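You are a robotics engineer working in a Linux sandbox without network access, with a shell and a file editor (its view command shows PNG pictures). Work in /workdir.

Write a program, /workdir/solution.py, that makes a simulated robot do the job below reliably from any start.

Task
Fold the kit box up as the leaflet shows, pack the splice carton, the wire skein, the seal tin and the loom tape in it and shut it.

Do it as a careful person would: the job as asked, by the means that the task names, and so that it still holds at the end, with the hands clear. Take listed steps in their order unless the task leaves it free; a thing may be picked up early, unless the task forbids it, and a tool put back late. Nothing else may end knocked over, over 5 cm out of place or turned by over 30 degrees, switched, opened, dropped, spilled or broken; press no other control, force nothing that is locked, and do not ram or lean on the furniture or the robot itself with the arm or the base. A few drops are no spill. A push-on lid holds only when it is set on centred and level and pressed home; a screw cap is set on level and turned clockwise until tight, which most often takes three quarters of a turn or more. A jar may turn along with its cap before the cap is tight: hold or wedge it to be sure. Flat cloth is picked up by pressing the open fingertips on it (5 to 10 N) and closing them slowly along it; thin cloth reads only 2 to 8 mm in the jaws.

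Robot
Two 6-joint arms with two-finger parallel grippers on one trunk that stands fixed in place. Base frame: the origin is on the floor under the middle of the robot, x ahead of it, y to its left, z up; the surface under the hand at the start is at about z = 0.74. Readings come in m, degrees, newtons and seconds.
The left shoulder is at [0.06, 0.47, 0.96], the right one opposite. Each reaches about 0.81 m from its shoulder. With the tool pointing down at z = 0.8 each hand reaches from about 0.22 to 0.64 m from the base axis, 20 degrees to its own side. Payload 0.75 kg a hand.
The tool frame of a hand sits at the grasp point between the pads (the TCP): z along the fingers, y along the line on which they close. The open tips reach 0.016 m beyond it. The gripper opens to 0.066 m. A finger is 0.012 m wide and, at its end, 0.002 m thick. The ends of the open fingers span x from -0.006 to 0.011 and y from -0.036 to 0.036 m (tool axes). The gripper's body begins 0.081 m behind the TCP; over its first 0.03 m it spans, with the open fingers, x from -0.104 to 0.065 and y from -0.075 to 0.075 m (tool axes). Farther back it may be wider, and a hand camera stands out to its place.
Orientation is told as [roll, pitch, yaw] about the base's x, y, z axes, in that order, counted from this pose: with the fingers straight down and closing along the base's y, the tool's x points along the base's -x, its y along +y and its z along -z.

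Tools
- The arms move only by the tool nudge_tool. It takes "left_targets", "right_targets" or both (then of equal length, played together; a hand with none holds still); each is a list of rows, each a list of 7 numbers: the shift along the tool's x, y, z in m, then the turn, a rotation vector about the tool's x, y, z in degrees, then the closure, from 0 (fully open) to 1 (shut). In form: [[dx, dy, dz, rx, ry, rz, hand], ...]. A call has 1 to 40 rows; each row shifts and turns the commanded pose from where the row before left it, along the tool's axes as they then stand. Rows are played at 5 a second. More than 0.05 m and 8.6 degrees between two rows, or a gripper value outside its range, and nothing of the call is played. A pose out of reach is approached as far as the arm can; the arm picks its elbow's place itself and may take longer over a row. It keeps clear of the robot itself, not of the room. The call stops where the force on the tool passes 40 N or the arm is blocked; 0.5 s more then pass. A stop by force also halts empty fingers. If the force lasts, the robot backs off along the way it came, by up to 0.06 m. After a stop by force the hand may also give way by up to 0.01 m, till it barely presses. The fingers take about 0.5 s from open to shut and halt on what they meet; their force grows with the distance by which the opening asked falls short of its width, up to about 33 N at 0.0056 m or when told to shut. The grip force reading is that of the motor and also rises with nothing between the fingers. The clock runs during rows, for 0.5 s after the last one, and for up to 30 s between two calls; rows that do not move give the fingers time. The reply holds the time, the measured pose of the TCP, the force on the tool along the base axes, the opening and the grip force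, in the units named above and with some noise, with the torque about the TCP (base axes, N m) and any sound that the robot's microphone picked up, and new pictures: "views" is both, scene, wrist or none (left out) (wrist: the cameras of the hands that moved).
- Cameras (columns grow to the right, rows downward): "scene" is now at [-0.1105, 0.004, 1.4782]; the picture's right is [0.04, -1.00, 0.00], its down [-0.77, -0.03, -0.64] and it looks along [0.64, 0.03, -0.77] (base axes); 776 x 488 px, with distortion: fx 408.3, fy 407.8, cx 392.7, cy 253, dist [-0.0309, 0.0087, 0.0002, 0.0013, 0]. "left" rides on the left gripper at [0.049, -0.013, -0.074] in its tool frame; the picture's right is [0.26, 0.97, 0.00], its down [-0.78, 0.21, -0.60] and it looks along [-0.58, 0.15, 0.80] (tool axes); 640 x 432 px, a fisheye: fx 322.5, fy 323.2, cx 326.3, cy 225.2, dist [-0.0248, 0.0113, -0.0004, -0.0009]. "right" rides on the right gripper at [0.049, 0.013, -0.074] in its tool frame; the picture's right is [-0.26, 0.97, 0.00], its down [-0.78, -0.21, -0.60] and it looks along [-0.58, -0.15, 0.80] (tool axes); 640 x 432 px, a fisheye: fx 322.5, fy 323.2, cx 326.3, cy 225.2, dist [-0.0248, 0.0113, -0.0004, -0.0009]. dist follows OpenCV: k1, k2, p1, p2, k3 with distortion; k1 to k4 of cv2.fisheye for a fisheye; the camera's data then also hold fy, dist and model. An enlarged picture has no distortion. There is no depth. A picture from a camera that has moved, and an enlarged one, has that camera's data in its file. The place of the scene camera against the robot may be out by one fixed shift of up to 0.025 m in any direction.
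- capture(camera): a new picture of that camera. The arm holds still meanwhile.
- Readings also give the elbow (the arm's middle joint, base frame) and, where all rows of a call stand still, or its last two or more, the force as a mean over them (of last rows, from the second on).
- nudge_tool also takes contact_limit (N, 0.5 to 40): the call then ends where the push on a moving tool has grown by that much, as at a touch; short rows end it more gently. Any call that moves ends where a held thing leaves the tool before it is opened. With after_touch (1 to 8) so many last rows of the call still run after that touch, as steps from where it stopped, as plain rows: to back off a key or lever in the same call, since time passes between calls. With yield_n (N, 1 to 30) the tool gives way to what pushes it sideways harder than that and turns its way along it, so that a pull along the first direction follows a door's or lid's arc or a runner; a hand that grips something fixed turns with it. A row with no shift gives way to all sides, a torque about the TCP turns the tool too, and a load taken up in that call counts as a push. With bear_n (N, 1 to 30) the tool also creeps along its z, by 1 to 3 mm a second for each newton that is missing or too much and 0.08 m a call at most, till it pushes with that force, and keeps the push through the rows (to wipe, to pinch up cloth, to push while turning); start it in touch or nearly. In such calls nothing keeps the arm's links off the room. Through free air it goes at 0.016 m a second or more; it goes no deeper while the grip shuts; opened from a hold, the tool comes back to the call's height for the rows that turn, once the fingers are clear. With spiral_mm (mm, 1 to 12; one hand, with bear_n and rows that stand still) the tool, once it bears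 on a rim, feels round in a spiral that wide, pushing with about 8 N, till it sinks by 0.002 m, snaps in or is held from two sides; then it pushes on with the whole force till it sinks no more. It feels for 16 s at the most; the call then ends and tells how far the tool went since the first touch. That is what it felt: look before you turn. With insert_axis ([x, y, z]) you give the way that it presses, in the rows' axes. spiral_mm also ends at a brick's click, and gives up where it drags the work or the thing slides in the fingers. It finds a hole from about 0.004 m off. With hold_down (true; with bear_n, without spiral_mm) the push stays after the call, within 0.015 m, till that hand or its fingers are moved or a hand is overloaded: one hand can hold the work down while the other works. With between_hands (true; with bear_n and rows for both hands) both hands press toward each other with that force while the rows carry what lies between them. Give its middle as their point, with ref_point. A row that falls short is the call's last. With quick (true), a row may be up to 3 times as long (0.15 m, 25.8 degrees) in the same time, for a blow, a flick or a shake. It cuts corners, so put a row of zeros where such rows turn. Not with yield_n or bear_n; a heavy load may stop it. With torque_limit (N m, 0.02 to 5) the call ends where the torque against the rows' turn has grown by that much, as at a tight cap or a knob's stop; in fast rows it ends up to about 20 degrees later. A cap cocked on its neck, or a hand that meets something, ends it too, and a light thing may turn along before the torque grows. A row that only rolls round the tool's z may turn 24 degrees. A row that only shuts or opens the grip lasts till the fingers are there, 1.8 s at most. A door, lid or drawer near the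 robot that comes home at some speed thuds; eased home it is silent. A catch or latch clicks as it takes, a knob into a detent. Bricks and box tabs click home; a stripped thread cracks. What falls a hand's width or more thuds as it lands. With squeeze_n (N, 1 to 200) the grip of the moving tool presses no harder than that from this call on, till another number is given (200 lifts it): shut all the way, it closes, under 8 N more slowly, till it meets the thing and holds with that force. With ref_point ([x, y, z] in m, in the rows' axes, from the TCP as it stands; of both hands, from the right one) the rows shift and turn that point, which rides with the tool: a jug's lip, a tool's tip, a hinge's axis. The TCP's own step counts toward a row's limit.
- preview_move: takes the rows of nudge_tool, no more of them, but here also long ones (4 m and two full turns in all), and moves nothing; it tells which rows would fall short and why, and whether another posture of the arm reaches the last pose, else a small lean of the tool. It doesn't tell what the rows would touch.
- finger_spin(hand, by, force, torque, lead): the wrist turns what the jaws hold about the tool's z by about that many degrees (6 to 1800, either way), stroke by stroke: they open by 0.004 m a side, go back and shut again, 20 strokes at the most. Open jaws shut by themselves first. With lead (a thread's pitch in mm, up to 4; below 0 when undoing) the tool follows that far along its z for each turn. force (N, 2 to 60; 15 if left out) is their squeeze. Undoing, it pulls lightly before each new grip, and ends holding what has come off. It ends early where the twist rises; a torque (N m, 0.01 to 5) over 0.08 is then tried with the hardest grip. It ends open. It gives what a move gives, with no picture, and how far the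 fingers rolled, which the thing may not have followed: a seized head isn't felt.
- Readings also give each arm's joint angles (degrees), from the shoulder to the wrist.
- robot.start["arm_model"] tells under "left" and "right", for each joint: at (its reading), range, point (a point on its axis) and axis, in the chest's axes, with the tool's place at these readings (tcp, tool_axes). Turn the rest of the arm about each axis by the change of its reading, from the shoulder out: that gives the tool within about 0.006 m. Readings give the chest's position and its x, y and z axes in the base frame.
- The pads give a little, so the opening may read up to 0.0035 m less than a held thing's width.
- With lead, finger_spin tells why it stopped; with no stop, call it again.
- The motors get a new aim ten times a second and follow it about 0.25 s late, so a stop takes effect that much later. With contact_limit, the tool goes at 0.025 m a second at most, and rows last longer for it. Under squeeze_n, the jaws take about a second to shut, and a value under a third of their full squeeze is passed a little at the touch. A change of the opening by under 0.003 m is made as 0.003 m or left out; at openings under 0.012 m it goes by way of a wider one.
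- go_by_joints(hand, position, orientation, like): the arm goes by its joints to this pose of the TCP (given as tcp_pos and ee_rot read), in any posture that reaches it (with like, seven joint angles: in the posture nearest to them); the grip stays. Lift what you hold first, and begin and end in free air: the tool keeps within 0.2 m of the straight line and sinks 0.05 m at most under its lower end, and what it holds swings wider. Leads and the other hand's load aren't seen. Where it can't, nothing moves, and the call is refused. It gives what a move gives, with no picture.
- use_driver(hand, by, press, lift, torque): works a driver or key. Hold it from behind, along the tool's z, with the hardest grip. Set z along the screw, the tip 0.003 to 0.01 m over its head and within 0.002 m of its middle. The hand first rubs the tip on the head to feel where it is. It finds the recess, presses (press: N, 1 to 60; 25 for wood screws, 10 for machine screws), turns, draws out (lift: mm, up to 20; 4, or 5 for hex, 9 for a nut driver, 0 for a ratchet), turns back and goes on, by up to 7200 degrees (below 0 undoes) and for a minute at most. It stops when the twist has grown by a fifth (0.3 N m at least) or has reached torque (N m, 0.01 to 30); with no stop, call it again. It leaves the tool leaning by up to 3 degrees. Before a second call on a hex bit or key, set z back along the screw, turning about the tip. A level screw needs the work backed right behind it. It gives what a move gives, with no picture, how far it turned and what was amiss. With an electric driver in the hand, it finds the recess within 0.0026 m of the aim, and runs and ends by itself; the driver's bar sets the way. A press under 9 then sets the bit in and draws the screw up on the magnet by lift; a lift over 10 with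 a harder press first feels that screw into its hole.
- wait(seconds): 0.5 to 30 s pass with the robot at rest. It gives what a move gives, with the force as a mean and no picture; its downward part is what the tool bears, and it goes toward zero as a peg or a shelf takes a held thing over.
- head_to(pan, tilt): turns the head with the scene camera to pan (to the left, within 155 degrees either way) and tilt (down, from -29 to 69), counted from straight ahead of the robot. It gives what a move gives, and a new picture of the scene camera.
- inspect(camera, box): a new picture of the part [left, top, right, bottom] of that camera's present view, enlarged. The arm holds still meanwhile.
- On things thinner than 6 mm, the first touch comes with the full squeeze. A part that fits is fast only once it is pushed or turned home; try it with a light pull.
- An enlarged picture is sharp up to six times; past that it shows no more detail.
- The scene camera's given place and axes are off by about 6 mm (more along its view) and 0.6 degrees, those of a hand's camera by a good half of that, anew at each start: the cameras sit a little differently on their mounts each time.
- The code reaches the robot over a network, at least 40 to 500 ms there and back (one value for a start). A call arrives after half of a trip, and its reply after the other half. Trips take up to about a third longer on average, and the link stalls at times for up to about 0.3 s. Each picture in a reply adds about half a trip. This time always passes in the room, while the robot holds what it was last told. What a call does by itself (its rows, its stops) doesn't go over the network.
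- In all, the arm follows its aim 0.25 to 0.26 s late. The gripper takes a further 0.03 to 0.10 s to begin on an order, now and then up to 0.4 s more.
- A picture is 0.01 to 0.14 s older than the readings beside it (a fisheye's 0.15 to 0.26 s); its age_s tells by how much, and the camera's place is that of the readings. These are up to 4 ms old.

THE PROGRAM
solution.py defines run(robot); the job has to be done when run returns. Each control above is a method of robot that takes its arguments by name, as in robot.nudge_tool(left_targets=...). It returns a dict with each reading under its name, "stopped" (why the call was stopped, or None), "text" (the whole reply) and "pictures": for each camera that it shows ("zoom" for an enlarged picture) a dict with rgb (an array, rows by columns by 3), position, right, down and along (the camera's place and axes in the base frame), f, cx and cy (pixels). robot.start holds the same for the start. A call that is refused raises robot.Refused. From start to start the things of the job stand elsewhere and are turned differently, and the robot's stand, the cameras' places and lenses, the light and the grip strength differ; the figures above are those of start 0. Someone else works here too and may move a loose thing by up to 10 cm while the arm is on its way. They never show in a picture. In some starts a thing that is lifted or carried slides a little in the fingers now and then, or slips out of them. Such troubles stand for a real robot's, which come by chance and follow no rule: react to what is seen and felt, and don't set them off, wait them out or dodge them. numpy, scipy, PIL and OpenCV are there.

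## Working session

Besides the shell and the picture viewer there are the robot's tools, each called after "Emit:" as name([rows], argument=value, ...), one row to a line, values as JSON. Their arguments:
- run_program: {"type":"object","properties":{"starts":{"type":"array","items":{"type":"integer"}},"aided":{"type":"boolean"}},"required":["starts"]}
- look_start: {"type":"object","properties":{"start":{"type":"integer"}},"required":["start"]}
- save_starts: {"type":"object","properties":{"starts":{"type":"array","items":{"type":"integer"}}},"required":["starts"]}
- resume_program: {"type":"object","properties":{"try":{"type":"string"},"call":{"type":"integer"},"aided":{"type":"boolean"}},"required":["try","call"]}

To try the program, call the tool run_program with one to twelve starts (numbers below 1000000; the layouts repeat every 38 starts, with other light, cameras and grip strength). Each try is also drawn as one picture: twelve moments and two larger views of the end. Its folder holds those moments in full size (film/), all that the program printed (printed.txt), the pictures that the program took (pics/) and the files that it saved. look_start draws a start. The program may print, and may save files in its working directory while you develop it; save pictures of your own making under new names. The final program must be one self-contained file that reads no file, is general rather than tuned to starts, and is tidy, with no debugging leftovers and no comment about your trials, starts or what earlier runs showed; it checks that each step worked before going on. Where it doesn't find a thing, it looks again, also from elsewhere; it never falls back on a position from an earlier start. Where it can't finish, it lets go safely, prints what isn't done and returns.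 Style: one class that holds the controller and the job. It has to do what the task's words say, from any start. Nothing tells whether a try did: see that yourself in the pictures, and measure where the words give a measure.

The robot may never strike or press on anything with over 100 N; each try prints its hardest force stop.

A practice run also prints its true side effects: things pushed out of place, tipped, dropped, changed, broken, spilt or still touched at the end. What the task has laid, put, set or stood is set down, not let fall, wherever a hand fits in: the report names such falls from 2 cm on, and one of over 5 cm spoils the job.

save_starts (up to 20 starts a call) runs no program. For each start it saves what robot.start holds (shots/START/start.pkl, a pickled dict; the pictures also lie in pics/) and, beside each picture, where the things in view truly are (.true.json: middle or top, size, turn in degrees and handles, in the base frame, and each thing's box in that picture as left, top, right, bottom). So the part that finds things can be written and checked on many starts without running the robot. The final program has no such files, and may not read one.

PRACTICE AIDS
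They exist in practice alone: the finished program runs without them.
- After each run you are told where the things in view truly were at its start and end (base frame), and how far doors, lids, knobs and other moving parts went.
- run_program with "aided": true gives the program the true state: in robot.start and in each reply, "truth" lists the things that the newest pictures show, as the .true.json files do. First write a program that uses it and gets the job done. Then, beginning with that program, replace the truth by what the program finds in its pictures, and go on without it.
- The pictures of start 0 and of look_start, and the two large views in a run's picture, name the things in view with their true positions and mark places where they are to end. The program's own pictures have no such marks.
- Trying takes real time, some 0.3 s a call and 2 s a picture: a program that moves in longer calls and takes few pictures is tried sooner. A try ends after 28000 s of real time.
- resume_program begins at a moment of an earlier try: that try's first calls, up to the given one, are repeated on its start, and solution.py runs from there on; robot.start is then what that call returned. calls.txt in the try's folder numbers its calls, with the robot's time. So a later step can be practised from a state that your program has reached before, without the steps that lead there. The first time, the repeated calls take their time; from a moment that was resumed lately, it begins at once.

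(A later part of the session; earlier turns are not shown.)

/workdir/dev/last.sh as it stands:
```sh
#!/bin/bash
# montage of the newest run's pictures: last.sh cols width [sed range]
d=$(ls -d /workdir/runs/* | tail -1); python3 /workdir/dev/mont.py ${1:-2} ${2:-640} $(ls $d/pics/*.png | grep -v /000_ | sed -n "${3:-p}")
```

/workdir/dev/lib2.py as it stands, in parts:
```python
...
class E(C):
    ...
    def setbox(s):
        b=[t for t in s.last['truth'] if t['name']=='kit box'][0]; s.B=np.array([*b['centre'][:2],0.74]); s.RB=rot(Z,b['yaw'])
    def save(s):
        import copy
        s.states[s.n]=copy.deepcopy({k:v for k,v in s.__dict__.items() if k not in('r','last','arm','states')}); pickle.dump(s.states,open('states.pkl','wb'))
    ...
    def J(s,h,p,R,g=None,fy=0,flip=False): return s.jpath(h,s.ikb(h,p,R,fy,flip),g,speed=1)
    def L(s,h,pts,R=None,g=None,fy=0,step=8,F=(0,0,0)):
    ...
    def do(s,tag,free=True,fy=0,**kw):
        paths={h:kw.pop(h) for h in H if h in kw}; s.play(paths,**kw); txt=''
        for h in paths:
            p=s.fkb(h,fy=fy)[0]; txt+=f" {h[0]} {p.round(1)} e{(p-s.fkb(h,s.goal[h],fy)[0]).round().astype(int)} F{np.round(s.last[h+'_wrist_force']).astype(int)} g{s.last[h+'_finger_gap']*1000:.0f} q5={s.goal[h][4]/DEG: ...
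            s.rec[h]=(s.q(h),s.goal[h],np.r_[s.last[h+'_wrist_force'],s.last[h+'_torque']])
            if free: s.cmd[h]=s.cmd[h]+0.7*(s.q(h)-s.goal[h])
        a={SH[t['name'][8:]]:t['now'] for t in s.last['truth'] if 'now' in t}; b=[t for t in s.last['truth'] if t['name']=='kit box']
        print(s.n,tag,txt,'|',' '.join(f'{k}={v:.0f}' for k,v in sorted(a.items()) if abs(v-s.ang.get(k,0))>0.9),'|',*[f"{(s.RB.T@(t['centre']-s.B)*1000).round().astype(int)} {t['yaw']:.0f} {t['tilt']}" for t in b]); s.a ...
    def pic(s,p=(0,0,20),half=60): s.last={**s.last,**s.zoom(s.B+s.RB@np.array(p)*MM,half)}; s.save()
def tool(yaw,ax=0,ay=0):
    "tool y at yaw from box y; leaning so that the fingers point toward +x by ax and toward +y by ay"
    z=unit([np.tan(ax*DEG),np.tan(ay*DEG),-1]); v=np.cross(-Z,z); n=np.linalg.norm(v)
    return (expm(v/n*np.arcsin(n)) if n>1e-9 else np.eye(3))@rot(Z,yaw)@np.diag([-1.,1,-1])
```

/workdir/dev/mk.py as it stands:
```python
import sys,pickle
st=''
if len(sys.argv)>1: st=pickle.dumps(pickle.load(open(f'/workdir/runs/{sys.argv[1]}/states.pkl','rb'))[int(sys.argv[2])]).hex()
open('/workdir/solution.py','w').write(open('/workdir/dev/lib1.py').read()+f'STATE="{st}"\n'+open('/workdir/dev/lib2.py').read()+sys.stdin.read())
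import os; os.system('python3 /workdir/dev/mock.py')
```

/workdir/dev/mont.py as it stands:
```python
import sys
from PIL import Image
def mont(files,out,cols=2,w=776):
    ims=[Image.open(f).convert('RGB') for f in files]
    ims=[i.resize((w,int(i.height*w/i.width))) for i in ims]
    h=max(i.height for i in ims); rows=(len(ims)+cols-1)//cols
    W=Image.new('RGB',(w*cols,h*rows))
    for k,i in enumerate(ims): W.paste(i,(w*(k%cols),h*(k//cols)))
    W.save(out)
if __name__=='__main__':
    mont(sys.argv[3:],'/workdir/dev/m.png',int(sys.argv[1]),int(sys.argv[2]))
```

```bash
cd /workdir; sed -n '/^def run/,$p' runs/013_start23/solution.py; cat runs/013_start23/printed.txt | cut -c1-150 | head -14; sed -n '/^def run/,$p' runs/014_start23/solution.py; cat runs/014_start23/printed.txt | cut -c1-150 | head -14
```

```text
def run(robot):
    c=E(robot); l,r=H
    RR=tool(-90,-10,30); fy=33; y=-55
    c.do('up',1,left=c.L(l,[[40,110,20],[10,-20,20],[10,-20,8]],tool(60,10,-30)))
    c.do('press',0,left=c.L(l,[[10,-20,2]]*2,F=[[0,0,0],[0,0,-15]]))
    c.setbox()
    for z in (10,4): c.do('down',z>5,right=c.L(r,[148,y,z],RR,fy=fy),fy=fy)
    c.do('in',0,right=c.L(r,[140,y,5],fy=fy,F=[-3,0,-1]),fy=fy)
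    c.do('in',0,right=c.L(r,[140,y,5],fy=fy,F=[-7,0,0]),fy=fy)
    arc=lambda a,rad=35:[91.5+rad*np.cos(a*DEG),y,5+rad*np.sin(a*DEG)]
    for a in (5,10,15,22,30):
        c.do(f'lift{a}',0,right=c.L(r,arc(a,48),fy=fy,F=[-7,0,1]),fy=fy)
    c.pic(); a0=30
    for a in (50,70,90,50,110,60,130,70):
        c.do(f'arc{a}',0,right=c.L(r,[arc(t) for t in np.linspace(a0,a,5)[1:]],fy=fy,step=5),fy=fy); a0=a
        if a in(35,110): c.pic()
    c.pic()
6 up  l [ 10.2 -20.5   7.9] e[ 0 -1  0] F[-3  3  2] g0 q5=35 |  | [ 1 -1  2] -1 0
7 press  l [  9.6 -20.1   1. ] e[ 0  0 -1] F[ 4 -7 19] g0 q5=35 |  | [0 0 1] -2 0
8 down  r [147.3 -56.    9.7] e[-1 -1  0] F[-4 -1  0] g66 q5=68 |  | [0 0 1] -1 0
9 down  r [150.  -54.6   5.6] e[2 0 2] F[-5 -3  3] g66 q5=68 |  | [0 0 1] -1 0
10 in  r [143.2 -56.6   5.2] e[ 3 -2  0] F[11  3  0] g66 q5=66 |  | [0 0 1] -2 0
11 in  r [142.2 -57.5   5.3] e[ 2 -3  0] F[13 -1  2] g66 q5=66 |  | [-1  0  1] -2 0
12 lift5  r [140.3 -58.    5.9] e[ 1 -3 -3] F[15  1 -2] g66 q5=66 |  | [-2  1  1] -2 0
13 lift10  r [140.1 -58.2   8.1] e[ 1 -3 -5] F[15  2 -3] g66 q5=67 | Sf=4 | [-3  1  1] -2 0
14 lift15  r [139.3 -58.9  10. ] e[ 1 -4 -7] F[14  1 -4] g66 q5=67 | Sf=6 | [-3  1  1] -2 0
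15 lift22  r [136.6 -60.   14.3] e[ 1 -5 -9] F[16  1 -4] g66 q5=67 | Sf=10 | [-4  1  1] -3 0
16 lift30  r [135.3 -60.4  18.3] e[  2  -5 -11] F[15  1 -6] g66 q5=67 | Sf=15 | [-5  0  1] -3 0
18 arc50  r [112.2 -57.1  25.4] e[-2 -2 -6] F[ 5  2 -1] g66 q5=63 | Sf=0 | [-5  0  1] -3 0
19 arc70  r [101.6 -56.8  32.5] e[-2 -2 -5] F[ 4  2 -1] g66 q5=62 |  | [-5  0  1] -3 0
20 arc90  r [ 90.6 -57.2  34. ] e[-1 -2 -6] F[ 4  2 -1] g66 q5=60 |  | [-5  0  1] -3 0
def run(robot):
    c=E(robot); l,r=H
    fy=33; y=-57
    c.setbox()
    arc=lambda a,rad=35:[91.5+rad*np.cos(a*DEG),y,5+rad*np.sin(a*DEG)]
    def F(a,n,t): return [-n*np.cos(a*DEG)-t*np.sin(a*DEG),0,-n*np.sin(a*DEG)+t*np.cos(a*DEG)]
    for a in (30,40,50,60):
        c.do(f'lift{a}',0,right=c.L(r,arc(a,48),fy=fy,F=F(a,7,3)),fy=fy)
    c.pic(); a0=60
    for a in (70,90,30,110,40,130,50):
        c.do(f'arc{a}',0,right=c.L(r,[arc(t) for t in np.linspace(a0,a,5)[1:]],fy=fy,step=5,F=F(a,0,3*(a>a0))),fy=fy); a0=a
        if a in(35,110): c.pic()
    c.pic()
17 lift30  r [ 97.1 -29.7  11.9] e[-36  27 -17] F[ 5  3 -2] g66 q5=65 | Sf=0 | [0 0 1] -3 0
18 lift40  r [ 96.4 -37.1  17.3] e[-32  20 -19] F[ 4  1 -1] g66 q5=65 |  | [0 0 1] -3 0
19 lift50  r [ 92.  -39.8  21.7] e[-30  17 -20] F[ 4  2 -1] g66 q5=65 |  | [0 0 1] -3 0
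20 lift60  r [ 87.3 -42.1  26.3] e[-28  15 -20] F[ 4  2 -2] g66 q5=64 |  | [0 0 1] -3 0
22 arc70  r [ 91.6 -50.2  31.4] e[-12   7  -6] F[ 4  3 -1] g66 q5=61 |  | [0 0 1] -3 0
23 arc90  r [ 78.5 -49.9  32. ] e[-13   7  -8] F[ 4  2 -2] g66 q5=59 |  | [0 0 1] -3 0
24 arc30  r [121.1 -55.8  22.6] e[-1  1  0] F[-4 -2  2] g66 q5=63 |  | [0 0 1] -3 0
25 arc110  r [ 66.4 -50.7  28.2] e[-13   6 -10] F[ 3  2 -1] g66 q5=57 |  | [0 0 1] -3 0
27 arc40  r [117.4 -55.6  26.7] e[-1  1 -1] F[-4 -2  1] g66 q5=63 |  | [0 0 1] -3 0
28 arc130  r [ 57.3 -52.4  21.3] e[-12   5 -11] F[ 3  2 -2] g66 q5=55 |  | [0 0 1] -3 0
29 arc50  r [112.9 -56.2  32.6] e[-1  1  1] F[-4 -2  1] g66 q5=62 |  | [0 0 1] -3 0
```

```bash
cd /workdir; python3 dev/mk.py 013_start23 9 <<'E'
def run(robot):
    c=E(robot); l,r=H
    fy=33; y=-55
    c.do('press',0,left=c.L(l,[[10,-20,2]],F=[[3,0,-25]]))
    def F(a,n,t): return [-n*np.cos(a*DEG)-t*np.sin(a*DEG),0,-n*np.sin(a*DEG)+t*np.cos(a*DEG)]
    arc=lambda a,rad=35:[91.5+rad*np.cos(a*DEG),y,5+rad*np.sin(a*DEG)]
    c.do('in',0,right=c.L(r,[141,y,5],fy=fy,F=[-3,0,-2]),fy=fy)
    A=[0,8,16,24,32,40,48]
    c.do('lift',0,right=c.L(r,[arc(a,49) for a in A],fy=fy,F=[F(a,12,min(3,a/6)) for a in A]),fy=fy)
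    c.pic((100,-40,20),40); a0=48
    for a in (70,30,90,40,110,50,130,60,150,70):
        c.do(f'arc{a}',0,right=c.L(r,[arc(t,40) for t in np.linspace(a0,a,5)[1:]],fy=fy,step=5,F=F(a,0,3*(a>a0))),fy=fy); a0=a
        if c.ang.get('Sf',0)<2: return
    c.pic()
E
```

```text
mock ok
```

Emit:
resume_program(try="runs/013_start23", call=9, aided=true)

```text
start 23: the program ran to its end; ended at 36 s after 5 calls; force stops 1, the hardest at 42 N; side effects: none; picture: runs/016_start23/film.png
truly, at the start (base frame, m): kit box middle [0.432, -0.057, 0.741], turned -1.0 degrees; splice carton middle [0.453, -0.357, 0.75], turned 33.0 degrees; kit box inside top [0.432, -0.056, 0.743], turned -1.0 degrees; wire skein middle [0.481, 0.477, 0.749], turned 26.0 degrees; seal tin middle [0.55, -0.429, 0.749], turned 114.0 degrees; loom tape middle [0.636, -0.446, 0.749], turned 163.0 degrees; kit box left back ear middle [0.319, 0.066, 0.741], turned to 0.0 degrees (shut 90.0, open 0.0); kit box back wall middle [0.435, 0.063, 0.741], turned to -0.0 degrees (shut 90.0, open 0.0); kit box left side middle [0.316, -0.054, 0.741], turned to 0.0 degrees (shut 90.0, open 0.0); kit box inner wall middle [0.427, -0.232, 0.741], turned to 0.0 degrees (shut 90.0, open 0.0); kit box left lid wing middle [0.332, 0.185, 0.741], turned to 0.0 degrees (shut 90.0, open 0.0); kit box wall top middle [0.428, -0.206, 0.741], turned to -0.0 degrees (shut 90.0, open 0.0); kit box lid middle [0.438, 0.179, 0.741], turned to 0.0 degrees (shut 90.0, open 0.0); kit box left front ear middle [0.313, -0.177, 0.741], turned to -0.0 degrees (shut 90.0, open 0.0); kit box front wall middle [0.429, -0.178, 0.741], turned to -0.0 degrees (shut 90.0, open 0.0); kit box right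 back ear middle [0.55, 0.06, 0.741], turned to 0.0 degrees (shut 90.0, open 0.0)
truly, at the end (base frame, m): kit box middle [0.429, -0.054, 0.742], turned -2.0 degrees; splice carton middle [0.453, -0.357, 0.75], turned 33.0 degrees; kit box inside top [0.429, -0.053, 0.743], turned -2.0 degrees; wire skein middle [0.481, 0.477, 0.749], turned 26.0 degrees; seal tin middle [0.55, -0.429, 0.749], turned 114.0 degrees; loom tape middle [0.636, -0.446, 0.749], turned 163.0 degrees; kit box right front ear middle [0.54, -0.181, 0.742], turned to 0.0 degrees (shut 90.0, open 0.0); kit box right side middle [0.544, -0.059, 0.742], turned to 0.1 degrees (shut 90.0, open 0.0); kit box front wall middle [0.424, -0.175, 0.742], turned to 0.1 degrees (shut 90.0, open 0.0); kit box left side middle [0.313, -0.05, 0.742], turned to 0.0 degrees (shut 90.0, open 0.0); kit box back wall middle [0.433, 0.066, 0.742], turned to 0.0 degrees (shut 90.0, open 0.0); kit box wall top middle [0.423, -0.202, 0.742], turned to -0.0 degrees (shut 90.0, open 0.0); kit box inner wall middle [0.422, -0.229, 0.742], turned to -0.0 degrees (shut 90.0, open 0.0); kit box right back ear middle [0.549, 0.061, 0.742], turned to 0.0 degrees (shut 90.0, open 0.0); kit box left front ear middle [0.309, -0.172, 0.742], turned to 0.0 degrees (shut 90.0, open 0.0); kit box left back ear middle [0.318, 0.07, 0.742], turned to 0.0 degrees (shut 90.0, open 0.0)
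truly, parts that move: kit box left back ear turns from 90 (shut) to 0 (open) degrees: 0 at the start, 0 to 0 on the way, 0 at the end; kit box back wall turns from 90 (shut) to 0 (open) degrees: -0 at the start, -0 to -0 on the way, 0 at the end; kit box left side turns from 90 (shut) to 0 (open) degrees: 0 at the start, 0 to 0 on the way, 0 at the end; kit box inner wall turns from 90 (shut) to 0 (open) degrees: 0 at the start, 0 to 0 on the way, -0 at the end; kit box left lid wing turns from 90 (shut) to 0 (open) degrees: 0 at the start, 0 to 0 on the way, 0 at the end; kit box wall top turns from 90 (shut) to 0 (open) degrees: -0 at the start, -0 to -0 on the way, -0 at the end; kit box lid turns from 90 (shut) to 0 (open) degrees: 0 at the start, 0 to 0 on the way, 0 at the end; kit box left front ear turns from 90 (shut) to 0 (open) degrees: -0 at the start, -0 to -0 on the way, 0 at the end
10 press  l [ 10.4 -19.4   1.1] e[ 0  1 -1] F[ 1 -9 30] g0 q5=35 |  | [0 0 1] -1 0
11 in  r [144.  -57.    5.1] e[ 3 -2  0] F[9 2 2] g66 q5=66 |  | [0 0 1] -1 0
12 !! ['stops so far: 1, the hardest at 42 N', 'stopped in row 5 (left hand): the force on the tool passed its limit at 42 N (the readings are from after the stop); the commanded pose is now the measured one']
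12 lift  r [141.  -57.1   5.3] e[ 17  -2 -36] F[-1 -1  6] g65 q5=66 |  | [-3  3  2] -2 0
14 !! ['stops so far: 1, the hardest at 42 N']
14 arc70  r [153.4 -79.6  17.9] e[ 48 -25 -25] F[ 5  1 -2] g66 q5=63 |  | [-3  3  2] -2 0
```

```bash
cd /workdir; python3 dev/mk.py 009_start23 5 <<'E'
def run(robot):
    c=E(robot); l,r=H
    c.do('up',1,left=c.L(l,[[40,110,20],[0,85,20],[0,85,8]],tool(60,5,-20)))
    c.do('drag',0,left=c.L(l,[[0,85,2],[-32,85,2],[-32,85,2],[-32,85,20]],F=[[0,0,-3],[0,0,-3],[0,0,0],[0,0,0]]))
    c.setbox()
    fy=33; y=-55; RR=tool(-90,-5,12)
    c.do('up',1,left=c.L(l,[[-20,-45,20],[-20,-45,8]],tool(60,0,-25)))
    c.do('press',0,left=c.L(l,[[-20,-45,2]]*2,F=[[0,0,0],[0,0,-17]]))
    c.setbox()
    for z in (20,10,3): c.do('down',z>5,right=c.L(r,[148,y,z],RR,fy=fy),fy=fy)
    def F(a,n,t): return [-n*np.cos(a*DEG)-t*np.sin(a*DEG),0,-n*np.sin(a*DEG)+t*np.cos(a*DEG)]
    arc=lambda a,rad=35:[91.5+rad*np.cos(a*DEG),y,3+rad*np.sin(a*DEG)]
    c.do('in',0,right=c.L(r,[141,y,3],fy=fy,F=[-3,0,-2]),fy=fy)
    A=[0,8,16,24,32,40,48]
    c.do('lift',0,right=c.L(r,[arc(a,49) for a in A],fy=fy,F=[F(a,9,min(3,a/6)) for a in A]),fy=fy)
    c.pic((100,-40,20),40); a0=48
    if c.ang.get('Sf',0)<2: return
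    for a in (70,30,90,40,110,50,130,60,150,70):
        c.do(f'arc{a}',0,right=c.L(r,[arc(t,40) for t in np.linspace(a0,a,5)[1:]],fy=fy,step=5,F=F(a,0,3*(a>a0))),fy=fy); a0=a
        if c.ang.get('Sf',0)<2: return
    c.pic()
E
```

```text
mock okWARN 8 left [ 54.  70.  33.  16.  56. 103.]
WARN 9 left [ 54.  73.  36.  15.  57. 103.]
WARN 10 right [ 32.  67.  35.  10.  79. 121.]
WARN 11 right [ 32.  67.  36.  10.  78. 120.]
WARN 12 right [ 32.  68.  36.  10.  77. 120.]
```

Emit:
resume_program(try="runs/015_start23", call=5, aided=true)

```text
start 23: the program ran to its end; ended at 39 s after 10 calls; force stops 0; side effects: rk box is still touched; picture: runs/017_start23/film.png
truly, at the start (base frame, m): kit box middle [0.432, -0.057, 0.741], turned -1.0 degrees; splice carton middle [0.453, -0.357, 0.75], turned 33.0 degrees; kit box inside top [0.432, -0.056, 0.743], turned -1.0 degrees; wire skein middle [0.481, 0.477, 0.749], turned 26.0 degrees; seal tin middle [0.55, -0.429, 0.749], turned 114.0 degrees; loom tape middle [0.636, -0.446, 0.749], turned 163.0 degrees; kit box left back ear middle [0.319, 0.066, 0.741], turned to 0.0 degrees (shut 90.0, open 0.0); kit box back wall middle [0.435, 0.063, 0.741], turned to -0.0 degrees (shut 90.0, open 0.0); kit box left side middle [0.316, -0.054, 0.741], turned to 0.0 degrees (shut 90.0, open 0.0); kit box inner wall middle [0.427, -0.232, 0.741], turned to 0.0 degrees (shut 90.0, open 0.0); kit box left lid wing middle [0.332, 0.185, 0.741], turned to 0.0 degrees (shut 90.0, open 0.0); kit box wall top middle [0.428, -0.206, 0.741], turned to -0.0 degrees (shut 90.0, open 0.0); kit box lid middle [0.438, 0.179, 0.741], turned to 0.0 degrees (shut 90.0, open 0.0); kit box left front ear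 middle [0.313, -0.177, 0.741], turned to -0.0 degrees (shut 90.0, open 0.0); kit box front wall middle [0.429, -0.178, 0.741], turned to -0.0 degrees (shut 90.0, open 0.0); kit box right back ear middle [0.55, 0.06, 0.741], turned to 0.0 degrees (shut 90.0, open 0.0)
truly, at the end (base frame, m): kit box middle [0.407, -0.056, 0.741], turned -3.0 degrees; splice carton middle [0.453, -0.357, 0.75], turned 33.0 degrees; kit box inside top [0.407, -0.054, 0.743], turned -3.0 degrees; wire skein middle [0.481, 0.477, 0.749], turned 26.0 degrees; seal tin middle [0.55, -0.429, 0.749], turned 114.0 degrees; loom tape middle [0.636, -0.446, 0.749], turned 163.0 degrees; kit box right side middle [0.522, -0.061, 0.742], turned to 0.1 degrees (shut 90.0, open 0.0); kit box front wall middle [0.401, -0.177, 0.742], turned to 0.1 degrees (shut 90.0, open 0.0); kit box right front ear middle [0.516, -0.184, 0.742], turned to 0.0 degrees (shut 90.0, open 0.0); kit box left side middle [0.291, -0.05, 0.742], turned to 0.0 degrees (shut 90.0, open 0.0); kit box wall top middle [0.4, -0.204, 0.742], turned to -0.0 degrees (shut 90.0, open 0.0); kit box left front ear middle [0.286, -0.173, 0.742], turned to 0.0 degrees (shut 90.0, open 0.0); kit box inner wall middle [0.398, -0.231, 0.742], turned to -0.0 degrees (shut 90.0, open 0.0); kit box back wall middle [0.413, 0.065, 0.742], turned to 0.0 degrees (shut 90.0, open 0.0); kit box right back ear middle [0.528, 0.059, 0.742], turned to 0.1 degrees (shut 90.0, open 0.0); kit box left back ear middle [0.297, 0.07, 0.742], turned to 0.0 degrees (shut 90.0, open 0.0)
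truly, parts that move: kit box left back ear turns from 90 (shut) to 0 (open) degrees: 0 at the start, 0 to 0 on the way, 0 at the end; kit box back wall turns from 90 (shut) to 0 (open) degrees: -0 at the start, -0 to -0 on the way, 0 at the end; kit box left side turns from 90 (shut) to 0 (open) degrees: 0 at the start, 0 to 0 on the way, 0 at the end; kit box inner wall turns from 90 (shut) to 0 (open) degrees: 0 at the start, 0 to 0 on the way, -0 at the end; kit box left lid wing turns from 90 (shut) to 0 (open) degrees: 0 at the start, 0 to 0 on the way, 0 at the end; kit box wall top turns from 90 (shut) to 0 (open) degrees: -0 at the start, -0 to -0 on the way, -0 at the end; kit box lid turns from 90 (shut) to 0 (open) degrees: 0 at the start, 0 to 0 on the way, -0 at the end; kit box left front ear turns from 90 (shut) to 0 (open) degrees: -0 at the start, -0 to -0 on the way, 0 at the end
6 up  l [-0.6 86.6  7.7] e[-1  2  0] F[-2  2  1] g0 q5=38 |  | [ 1 -1  2] -2 0
7 drag  l [-33.3  85.8  15.3] e[-1  1 -5] F[ 2 -3 -3] g0 q5=35 |  | [-18   2   1] -1 0
8 up  l [-18.3 -46.    9.5] e[ 2 -1  1] F[-2  2  1] g0 q5=51 |  | [0 0 1] -1 0
9 press  l [-19.5 -45.6   0.6] e[ 1 -1 -1] F[ 5 -8 26] g0 q5=51 |  | [0 0 1] -1 0
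10 down  r [148.3 -56.3  19.7] e[ 0 -1  0] F[-5 -2  0] g66 q5=74 |  | [0 0 1] -1 0
11 down  r [146.9 -56.3   8.2] e[-1 -1 -2] F[2 0 1] g66 q5=73 |  | [0 0 1] -1 0
12 down  r [146.6 -56.7   3.3] e[-1 -2  0] F[-6 -5  5] g66 q5=72 |  | [0 0 1] -1 0
13 in  r [143.4 -57.6   3.3] e[ 2 -3  0] F[10  3  2] g66 q5=70 |  | [0 0 1] -1 0
14 lift  r [ 97.8 -47.5  13.2] e[-26   8 -26] F[ 5  1 -2] g66 q5=71 |  | [-7 -1  1] -3 0
```

```bash
cd /workdir; python3 dev/mk.py 017_start23 7 <<'E'
def run(robot):
    c=E(robot); l,r=H
    c.setbox()
    fy=-33; x=110; RR=tool(0,10,25)
    c.do('up',1,left=c.L(l,[[60,20,20],[60,20,8]],tool(60,15,-25)))
    c.do('press',0,left=c.L(l,[[60,20,2]]*2,F=[[0,0,0],[0,0,-14]]))
    c.setbox()
    c.do('above',right=c.J(r,[x,-162,50],RR,0,fy),fy=fy)
    for z in (10,3): c.do('down',z>5,right=c.L(r,[x,-162,z],RR,fy=fy),fy=fy)
    def F(a,n,t): return [0,n*np.cos(a*DEG)+t*np.sin(a*DEG),-n*np.sin(a*DEG)+t*np.cos(a*DEG)]
    arc=lambda a,rad=35:[x,-93.2-rad*np.cos(a*DEG),3+rad*np.sin(a*DEG)]
    c.do('in',0,right=c.L(r,[x,-154,3],fy=fy,F=[0,2,-2]),fy=fy)
    for A in ([0,5,10],[15,20,25],[32,40],[48,56]):
        c.do('lift',0,right=c.L(r,[arc(a,60) for a in A],fy=fy,F=[F(a,5,min(1,a/15)) for a in A]),fy=fy)
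    c.pic((100,-100,20),40); a0=56
    if c.ang.get('FEf',0)<2: return
    for a in (65,20,90,30,110,50,130,60,150,70):
        c.do(f'arc{a}',0,right=c.L(r,[arc(t,45) for t in np.linspace(a0,a,5)[1:]],fy=fy,step=5,F=F(a,0,1*(a>a0))),fy=fy); a0=a
        if c.ang.get('FEf',0)<2: return
    c.pic()
E
```

```text
mock ok
```

Emit:
resume_program(try="runs/017_start23", call=7, aided=true)

```text
start 23: the program ran to its end; ended at 78 s after 22 calls; force stops 0; side effects: rk box is still touched; picture: runs/018_start23/film.png
truly, at the start (base frame, m): kit box middle [0.432, -0.057, 0.741], turned -1.0 degrees; splice carton middle [0.453, -0.357, 0.75], turned 33.0 degrees; kit box inside top [0.432, -0.056, 0.743], turned -1.0 degrees; wire skein middle [0.481, 0.477, 0.749], turned 26.0 degrees; seal tin middle [0.55, -0.429, 0.749], turned 114.0 degrees; loom tape middle [0.636, -0.446, 0.749], turned 163.0 degrees; kit box left back ear middle [0.319, 0.066, 0.741], turned to 0.0 degrees (shut 90.0, open 0.0); kit box back wall middle [0.435, 0.063, 0.741], turned to -0.0 degrees (shut 90.0, open 0.0); kit box left side middle [0.316, -0.054, 0.741], turned to 0.0 degrees (shut 90.0, open 0.0); kit box inner wall middle [0.427, -0.232, 0.741], turned to 0.0 degrees (shut 90.0, open 0.0); kit box left lid wing middle [0.332, 0.185, 0.741], turned to 0.0 degrees (shut 90.0, open 0.0); kit box wall top middle [0.428, -0.206, 0.741], turned to -0.0 degrees (shut 90.0, open 0.0); kit box lid middle [0.438, 0.179, 0.741], turned to 0.0 degrees (shut 90.0, open 0.0); kit box left front ear middle [0.313, -0.177, 0.741], turned to -0.0 degrees (shut 90.0, open 0.0); kit box front wall middle [0.429, -0.178, 0.741], turned to -0.0 degrees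 (shut 90.0, open 0.0); kit box right back ear middle [0.55, 0.06, 0.741], turned to 0.0 degrees (shut 90.0, open 0.0)
truly, at the end (base frame, m): kit box middle [0.414, -0.054, 0.741], turned -1.0 degrees; splice carton middle [0.453, -0.357, 0.75], turned 33.0 degrees; kit box inside top [0.414, -0.052, 0.743], turned -1.0 degrees; wire skein middle [0.481, 0.477, 0.749], turned 26.0 degrees; seal tin middle [0.55, -0.429, 0.749], turned 114.0 degrees; loom tape middle [0.636, -0.446, 0.749], turned 163.0 degrees; kit box right side middle [0.529, -0.056, 0.741], turned to 0.0 degrees (shut 90.0, open 0.0); kit box right front ear middle [0.527, -0.178, 0.743], turned to 3.7 degrees (shut 90.0, open 0.0); kit box right back ear middle [0.531, 0.065, 0.742], turned to 0.0 degrees (shut 90.0, open 0.0); kit box back wall middle [0.416, 0.067, 0.741], turned to 0.0 degrees (shut 90.0, open 0.0); kit box front wall middle [0.412, -0.175, 0.742], turned to 0.0 degrees (shut 90.0, open 0.0); kit box wall top middle [0.411, -0.202, 0.742], turned to 0.0 degrees (shut 90.0, open 0.0); kit box inner wall middle [0.411, -0.229, 0.742], turned to 0.0 degrees (shut 90.0, open 0.0); kit box left side middle [0.298, -0.052, 0.742], turned to 0.0 degrees (shut 90.0, open 0.0); kit box left back ear middle [0.3, 0.068, 0.742], turned to 0.0 degrees (shut 90.0, open 0.0); kit box lid middle [0.418, 0.183, 0.742], turned to -0.0 degrees (shut 90.0, open 0.0)
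truly, parts that move: kit box left back ear turns from 90 (shut) to 0 (open) degrees: 0 at the start, 0 to 0 on the way, 0 at the end; kit box back wall turns from 90 (shut) to 0 (open) degrees: -0 at the start, -0 to -0 on the way, 0 at the end; kit box left side turns from 90 (shut) to 0 (open) degrees: 0 at the start, 0 to 0 on the way, 0 at the end; kit box inner wall turns from 90 (shut) to 0 (open) degrees: 0 at the start, 0 to 0 on the way, 0 at the end; kit box left lid wing turns from 90 (shut) to 0 (open) degrees: 0 at the start, 0 to 0 on the way, 0 at the end; kit box wall top turns from 90 (shut) to 0 (open) degrees: -0 at the start, -0 to -0 on the way, 0 at the end; kit box lid turns from 90 (shut) to 0 (open) degrees: 0 at the start, 0 to 0 on the way, -0 at the end; kit box left front ear turns from 90 (shut) to 0 (open) degrees: -0 at the start, -0 to -0 on the way, 0 at the end
8 up  l [62.3 18.2 10.6] e[ 2 -2  3] F[-1  1  1] g0 q5=34 |  | [0 0 1] -1 0
9 press  l [60.9 19.6  1. ] e[ 1  0 -1] F[ 4 -5 22] g0 q5=33 |  | [0 0 1] -1 0
10 above  r [ 106.9 -161.5   45.2] e[-3  1 -5] F[ 3  2 -1] g66 q5=42 |  | [0 0 1] -1 0
11 down  r [ 110.3 -162.4   14.7] e[0 0 5] F[1 1 1] g66 q5=37 |  | [0 0 1] -1 0
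12 down  r [ 108.1 -163.3    4.3] e[-2 -1  1] F[-6 -2  6] g66 q5=37 |  | [0 0 1] -1 0
13 in  r [ 110.6 -160.9    4.1] e[ 1 -7  1] F[-6 -6  7] g66 q5=37 |  | [0 0 1] -1 0
14 lift  r [ 107.3 -148.9    9.5] e[-3  3 -4] F[ 1 -6 -2] g66 q5=38 | FEf=4 | [0 1 1] -1 0
15 lift  r [ 107.3 -145.4   24.3] e[-3  2 -4] F[ 1 -6 -1] g66 q5=40 | FEf=19 | [0 1 1] -1 0
16 lift  r [  94.1 -119.1   35.5] e[-16  20  -6] F[ 0  0 -2] g66 q5=41 | FEf=4 | [0 1 1] -1 0
17 lift  r [  95.4 -113.8   42.2] e[-15  13 -11] F[ 0  0 -2] g66 q5=43 |  | [0 1 1] -1 0
19 arc65  r [ 109.1 -109.2   45.3] e[-1  3  2] F[-4 -2  1] g66 q5=42 |  | [0 1 1] -1 0
20 arc20  r [ 109.6 -136.3   18.6] e[ 0 -1  0] F[0 1 2] g66 q5=39 |  | [0 1 1] -1 0
21 arc90  r [107.9 -90.7  48.7] e[-2  3  1] F[-3 -2  1] g66 q5=43 |  | [0 1 1] -1 0
22 arc30  r [ 110.4 -132.    26.5] e[0 0 1] F[0 1 0] g66 q5=40 |  | [0 1 1] -1 0
23 arc110  r [107.8 -75.6  45.8] e[-2  2  1] F[-3 -2  0] g66 q5=44 |  | [0 1 1] -1 0
24 arc50  r [ 109.2 -123.6   32.8] e[-1 -2 -5] F[ 4  2 -1] g66 q5=41 |  | [0 1 1] -1 0
25 arc130  r [109.6 -63.   35.9] e[ 0  1 -2] F[-3 -3  1] g66 q5=44 |  | [0 1 1] -1 0
26 arc60  r [ 109.5 -116.8   37. ] e[ 0 -1 -5] F[ 4  3 -2] g66 q5=42 |  | [0 1 1] -1 0
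27 arc150  r [108.9 -53.7  23.4] e[-1  0 -2] F[-2 -2  0] g66 q5=43 |  | [0 1 1] -1 0
28 arc70  r [ 109.2 -110.1   41.8] e[-1 -2 -3] F[ 3  2 -2] g66 q5=42 |  | [0 1 1] -1 0
```

```bash
cd /workdir; ls runs/018_start23/pics runs/018_start23/film; cat runs/018_start23/calls.txt | sed -n 12,19p; python3 dev/mk.py 018_start23 12 <<'E'
def run(robot):
    c=E(robot); l,r=H
    fy=-33; x=114
    def F(a,n,t): return [0,n*np.cos(a*DEG)+t*np.sin(a*DEG),-n*np.sin(a*DEG)+t*np.cos(a*DEG)]
    arc=lambda a,rad=35:[x,-93.2-rad*np.cos(a*DEG),5+rad*np.sin(a*DEG)]
    def z(): c.last={**c.last,**robot.inspect(camera='right',box=[130,120,370,270])}; c.n+=1; c.save()
    c.do('in',0,right=c.L(r,[x,-154,6],fy=fy,F=[0,3,0]),fy=fy)
    c.do('in',0,right=c.L(r,[x,-154,6],fy=fy,F=[0,4,0]),fy=fy,views='wrist')
    for a in (10,20,25,30,35,40,50,60):
        c.do(f'lift{a}',0,right=c.L(r,arc(a,60),fy=fy,F=F(a,3,min(1,a/15))),fy=fy)
        if a in (20,30,40): c.pic((110,-140,20),20)
E
```

```text
runs/018_start23/film:
00_0s.png
01_9s.png
02_16s.png
03_23s.png
04_29s.png
05_37s.png
06_50s.png
07_56s.png
08_63s.png
09_70s.png
10_78s.png
11_78s.png

runs/018_start23/pics:
025_zoom.json
025_zoom.png
041_zoom.json
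041_zoom.png
12 39.8 s nudge_tool
13 40.7 s nudge_tool
14 41.9 s nudge_tool
15 43.1 s nudge_tool
16 44.4 s nudge_tool
17 45.8 s nudge_tool
18 45.9 s inspect
19 48.0 s nudge_tool
mock ok
```

Emit:
resume_program(try="runs/018_start23", call=12, aided=true)

```text
start 23: the program ran to its end; ended at 50 s after 13 calls; force stops 0; side effects: rk box is still touched; picture: runs/019_start23/film.png
truly, at the start (base frame, m): kit box middle [0.432, -0.057, 0.741], turned -1.0 degrees; splice carton middle [0.453, -0.357, 0.75], turned 33.0 degrees; kit box inside top [0.432, -0.056, 0.743], turned -1.0 degrees; wire skein middle [0.481, 0.477, 0.749], turned 26.0 degrees; seal tin middle [0.55, -0.429, 0.749], turned 114.0 degrees; loom tape middle [0.636, -0.446, 0.749], turned 163.0 degrees; kit box left back ear middle [0.319, 0.066, 0.741], turned to 0.0 degrees (shut 90.0, open 0.0); kit box back wall middle [0.435, 0.063, 0.741], turned to -0.0 degrees (shut 90.0, open 0.0); kit box left side middle [0.316, -0.054, 0.741], turned to 0.0 degrees (shut 90.0, open 0.0); kit box inner wall middle [0.427, -0.232, 0.741], turned to 0.0 degrees (shut 90.0, open 0.0); kit box left lid wing middle [0.332, 0.185, 0.741], turned to 0.0 degrees (shut 90.0, open 0.0); kit box wall top middle [0.428, -0.206, 0.741], turned to -0.0 degrees (shut 90.0, open 0.0); kit box lid middle [0.438, 0.179, 0.741], turned to 0.0 degrees (shut 90.0, open 0.0); kit box left front ear middle [0.313, -0.177, 0.741], turned to -0.0 degrees (shut 90.0, open 0.0); kit box front wall middle [0.429, -0.178, 0.741], turned to -0.0 degrees (shut 90.0, open 0.0); kit box right back ear middle [0.55, 0.06, 0.741], turned to 0.0 degrees (shut 90.0, open 0.0)
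truly, at the end (base frame, m): kit box middle [0.414, -0.055, 0.741], turned -1.0 degrees; splice carton middle [0.453, -0.357, 0.75], turned 33.0 degrees; kit box inside top [0.414, -0.053, 0.743], turned -1.0 degrees; wire skein middle [0.481, 0.477, 0.749], turned 26.0 degrees; seal tin middle [0.55, -0.429, 0.749], turned 114.0 degrees; loom tape middle [0.636, -0.446, 0.749], turned 163.0 degrees; kit box right side middle [0.529, -0.057, 0.742], turned to 0.0 degrees (shut 90.0, open 0.0); kit box right front ear middle [0.527, -0.179, 0.742], turned to -0.0 degrees (shut 90.0, open 0.0); kit box right back ear middle [0.531, 0.063, 0.742], turned to 0.0 degrees (shut 90.0, open 0.0); kit box back wall middle [0.416, 0.066, 0.742], turned to 0.0 degrees (shut 90.0, open 0.0); kit box front wall middle [0.411, -0.175, 0.742], turned to 0.0 degrees (shut 90.0, open 0.0); kit box wall top middle [0.411, -0.203, 0.742], turned to -0.0 degrees (shut 90.0, open 0.0); kit box inner wall middle [0.41, -0.23, 0.742], turned to -0.0 degrees (shut 90.0, open 0.0); kit box left side middle [0.298, -0.052, 0.742], turned to 0.0 degrees (shut 90.0, open 0.0); kit box left back ear middle [0.3, 0.068, 0.742], turned to 0.0 degrees (shut 90.0, open 0.0); kit box lid middle [0.418, 0.182, 0.742], turned to -0.0 degrees (shut 90.0, open 0.0)
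truly, parts that move: kit box left back ear turns from 90 (shut) to 0 (open) degrees: 0 at the start, 0 to 0 on the way, 0 at the end; kit box back wall turns from 90 (shut) to 0 (open) degrees: -0 at the start, -0 to -0 on the way, 0 at the end; kit box left side turns from 90 (shut) to 0 (open) degrees: 0 at the start, 0 to 0 on the way, 0 at the end; kit box inner wall turns from 90 (shut) to 0 (open) degrees: 0 at the start, 0 to 0 on the way, -0 at the end; kit box left lid wing turns from 90 (shut) to 0 (open) degrees: 0 at the start, 0 to 0 on the way, 0 at the end; kit box wall top turns from 90 (shut) to 0 (open) degrees: -0 at the start, -0 to -0 on the way, -0 at the end; kit box lid turns from 90 (shut) to 0 (open) degrees: 0 at the start, 0 to 0 on the way, -0 at the end; kit box left front ear turns from 90 (shut) to 0 (open) degrees: -0 at the start, -0 to -0 on the way, -0 at the end
13 in  r [ 107.3 -140.1    7.8] e[-7 14  2] F[-1 -2  1] g66 q5=38 |  | [0 0 1] -1 0
14 in  r [ 105.1 -135.3    8. ] e[-9 19  2] F[-2 -1  2] g66 q5=38 |  | [0 0 1] -1 0
15 lift10  r [ 106.  -138.2   13.2] e[-8 14 -2] F[ 0  0 -1] g66 q5=39 |  | [0 0 1] -1 0
16 lift20  r [ 106.1 -135.9   23. ] e[-8 14 -3] F[ 1  0 -2] g66 q5=40 |  | [0 0 1] -1 0
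18 lift25  r [ 105.3 -134.8   26.3] e[-9 13 -4] F[ 1  0 -1] g66 q5=40 |  | [0 0 1] -1 0
19 lift30  r [ 105.8 -132.8   30.4] e[-8 12 -5] F[ 0  0 -2] g66 q5=41 |  | [0 0 1] -1 0
21 lift35  r [ 105.4 -129.5   34.2] e[-9 13 -5] F[-1  1 -2] g66 q5=41 |  | [0 0 1] -1 0
22 lift40  r [ 104.2 -127.2   37.5] e[-10  12  -6] F[ 1  0 -2] g66 q5=42 |  | [0 0 1] -1 0
24 lift50  r [ 104.3 -123.6   43.5] e[-10   8  -7] F[ 0  0 -2] g66 q5=43 |  | [0 0 1] -1 0
25 lift60  r [ 105.3 -115.8   49.8] e[-9  7 -7] F[-2 -2  0] g66 q5=44 |  | [0 0 1] -1 0
```

```bash
cd /workdir; python3 dev/mk.py 017_start23 7 <<'E'
def run(robot):
    c=E(robot); l,r=H
    c.setbox()
    c.do('up',1,left=c.L(l,[[0,80,20],[0,80,8]],tool(60,5,-20)))
    c.do('drag',0,left=c.L(l,[[0,80,2],[-34,80,2],[-34,80,2],[-34,80,20]],F=[[0,0,-3],[0,0,-3],[0,0,0],[0,0,0]]))
    c.setbox()
    c.do('up',1,left=c.L(l,[[-131,70,20],[-131,70,8]],tool(20,-20,-15)))
    for z in (2,-3,-7):
        c.do('see',0,left=c.L(l,[-131,70,z],F=[0,0,-2]))
    c.pic((0,60,0),90)
    fy=33; y=-55; RR=tool(-90,-10,25)
    c.do('down',1,right=c.L(r,[[160,y,30],[160,y,12]],RR,fy=fy),fy=fy)
    c.do('in',1,right=c.L(r,[120,y,12],RR,fy=fy),fy=fy)
    c.pic((0,60,0),90)
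    c.do('up',1,left=c.L(l,[[-131,70,30],[-60,20,60]]),)
    c.do('up',1,left=c.L(l,[[10,-10,50]],tool(60,5,-30)),)
    c.pic((0,60,0),90)
    c.do('press',0,left=c.L(l,[[10,-10,2]]*2,F=[[0,0,0],[0,0,-15]]))
    c.pic((0,60,0),90)
    c.setbox()
    def F(a,n,t): return [-n*np.cos(a*DEG)-t*np.sin(a*DEG),0,-n*np.sin(a*DEG)+t*np.cos(a*DEG)]
    arc=lambda a,rad=35:[95+rad*np.cos(a*DEG),y,4+rad*np.sin(a*DEG)]
    if c.ang.get('Sf',0)<2: return
    a0=25
    for a in (70,30,90,40,110,50,130,60,150,70):
        c.do(f'arc{a}',0,right=c.L(r,[arc(t) for t in np.linspace(a0,a,5)[1:]],fy=fy,step=5,F=F(a,0,3*(a>a0))),fy=fy); a0=a
        if c.ang.get('Sf',0)<2: return
E
```

```text
mock okWARN 15 right [ 27.  69.  34.  24.  78. 111.]
```

Emit:
resume_program(try="runs/017_start23", call=7, aided=true)

```text
start 23: the program ran to its end; ended at 52 s after 15 calls; force stops 0; side effects: rk box is still touched; picture: runs/020_start23/film.png
truly, at the start (base frame, m): kit box middle [0.432, -0.057, 0.741], turned -1.0 degrees; splice carton middle [0.453, -0.357, 0.75], turned 33.0 degrees; kit box inside top [0.432, -0.056, 0.743], turned -1.0 degrees; wire skein middle [0.481, 0.477, 0.749], turned 26.0 degrees; seal tin middle [0.55, -0.429, 0.749], turned 114.0 degrees; loom tape middle [0.636, -0.446, 0.749], turned 163.0 degrees; kit box left back ear middle [0.319, 0.066, 0.741], turned to 0.0 degrees (shut 90.0, open 0.0); kit box back wall middle [0.435, 0.063, 0.741], turned to -0.0 degrees (shut 90.0, open 0.0); kit box left side middle [0.316, -0.054, 0.741], turned to 0.0 degrees (shut 90.0, open 0.0); kit box inner wall middle [0.427, -0.232, 0.741], turned to 0.0 degrees (shut 90.0, open 0.0); kit box left lid wing middle [0.332, 0.185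, 0.741], turned to 0.0 degrees (shut 90.0, open 0.0); kit box wall top middle [0.428, -0.206, 0.741], turned to -0.0 degrees (shut 90.0, open 0.0); kit box lid middle [0.438, 0.179, 0.741], turned to 0.0 degrees (shut 90.0, open 0.0); kit box left front ear middle [0.313, -0.177, 0.741], turned to -0.0 degrees (shut 90.0, open 0.0); kit box front wall middle [0.429, -0.178, 0.741], turned to -0.0 degrees (shut 90.0, open 0.0); kit box right back ear middle [0.55, 0.06, 0.741], turned to 0.0 degrees (shut 90.0, open 0.0)
truly, at the end (base frame, m): kit box middle [0.376, -0.052, 0.741], turned -3.0 degrees; splice carton middle [0.453, -0.357, 0.75], turned 33.0 degrees; kit box inside top [0.376, -0.05, 0.743], turned -3.0 degrees; wire skein middle [0.481, 0.477, 0.749], turned 26.0 degrees; seal tin middle [0.55, -0.429, 0.749], turned 114.0 degrees; loom tape middle [0.636, -0.446, 0.749], turned 163.0 degrees; kit box right front ear middle [0.484, -0.181, 0.742], turned to 0.1 degrees (shut 90.0, open 0.0); kit box right side middle [0.491, -0.058, 0.742], turned to 0.1 degrees (shut 90.0, open 0.0); kit box front wall middle [0.369, -0.173, 0.742], turned to 0.1 degrees (shut 90.0, open 0.0); kit box back wall middle [0.382, 0.069, 0.742], turned to 0.0 degrees (shut 90.0, open 0.0); kit box wall top middle [0.367, -0.2, 0.742], turned to 0.0 degrees (shut 90.0, open 0.0); kit box left side middle [0.26, -0.046, 0.741], turned to -0.0 degrees (shut 90.0, open 0.0); kit box right back ear middle [0.497, 0.062, 0.742], turned to 0.0 degrees (shut 90.0, open 0.0); kit box inner wall middle [0.366, -0.227, 0.742], turned to 0.0 degrees (shut 90.0, open 0.0); kit box left back ear middle [0.267, 0.074, 0.742], turned to 1.2 degrees (shut 90.0, open 0.0); kit box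 left front ear middle [0.253, -0.168, 0.741], turned to -0.0 degrees (shut 90.0, open 0.0)
truly, parts that move: kit box left back ear turns from 90 (shut) to 0 (open) degrees: 0 at the start, 0 to 2 on the way, 1.2 at the end; kit box back wall turns from 90 (shut) to 0 (open) degrees: -0 at the start, -1.3 to -0 on the way, 0 at the end; kit box left side turns from 90 (shut) to 0 (open) degrees: 0 at the start, -13.4 to 0 on the way, -0 at the end; kit box inner wall turns from 90 (shut) to 0 (open) degrees: 0 at the start, 0 to 0 on the way, 0 at the end; kit box left lid wing turns from 90 (shut) to 0 (open) degrees: 0 at the start, 0 to 0 on the way, 0 at the end; kit box wall top turns from 90 (shut) to 0 (open) degrees: -0 at the start, -0 to -0 on the way, 0 at the end; kit box lid turns from 90 (shut) to 0 (open) degrees: 0 at the start, -0.1 to 0 on the way, -0.1 at the end; kit box left front ear turns from 90 (shut) to 0 (open) degrees: -0 at the start, -0 to -0 on the way, -0 at the end
8 up  l [ 2.9 77.6 10.8] e[ 3 -2  3] F[-1  1  1] g0 q5=35 |  | [0 0 1] -1 0
9 drag  l [-36.2  83.1  14. ] e[-2  3 -6] F[ 1 -2 -2] g0 q5=32 |  | [-23   3   2] -1 0
10 up  l [-130.1   70.3    8.8] e[1 0 1] F[-1  2  1] g0 q5=52 |  | [0 0 2] -1 0
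11 see  l [-131.7   71.7    1.5] e[-1  2  0] F[0 1 4] g0 q5=52 |  | [0 0 2] -1 0
12 see  l [-131.6   70.2   -2.2] e[-1  0  1] F[-2  4  8] g0 q5=51 | Sn=-4 | [-2 -1 25] -1 11
13 see  l [-131.4   68.7   -3.1] e[ 0 -1  4] F[-3  7 11] g0 q5=51 | Sn=-6 | [-2 -2 25] 0 11
15 down  r [160.1 -56.7  13.7] e[ 0 -2  2] F[-3 -3  2] g66 q5=67 | BEn=2 BW=-1 Sn=-13 | [-1 -2 13] 0 3
16 in  r [133.9 -70.4   9. ] e[ 14 -15  -3] F[ 9  0 -1] g66 q5=60 | Sn=-12 | [-5 -8 10] -3 3
18 up  l [-59.8  21.7  58. ] e[ 0  2 -2] F[-3  4  0] g0 q5=73 | BW=-0 Sn=-1 | [-15   0   2] -3 0
19 up  l [ 7.4 -8.  42.6] e[-3  2 -7] F[ 3 -4 -2] g0 q5=37 |  | [-15   0   2] -3 0
21 press  l [ 9.9 -9.2  1.5] e[ 0  1 -1] F[ 4 -6 18] g0 q5=32 | Sn=-0 | [-15   0   1] -3 0
```

```bash
cd /workdir; dev/last.sh 2 640
```

```text
(no output)
```

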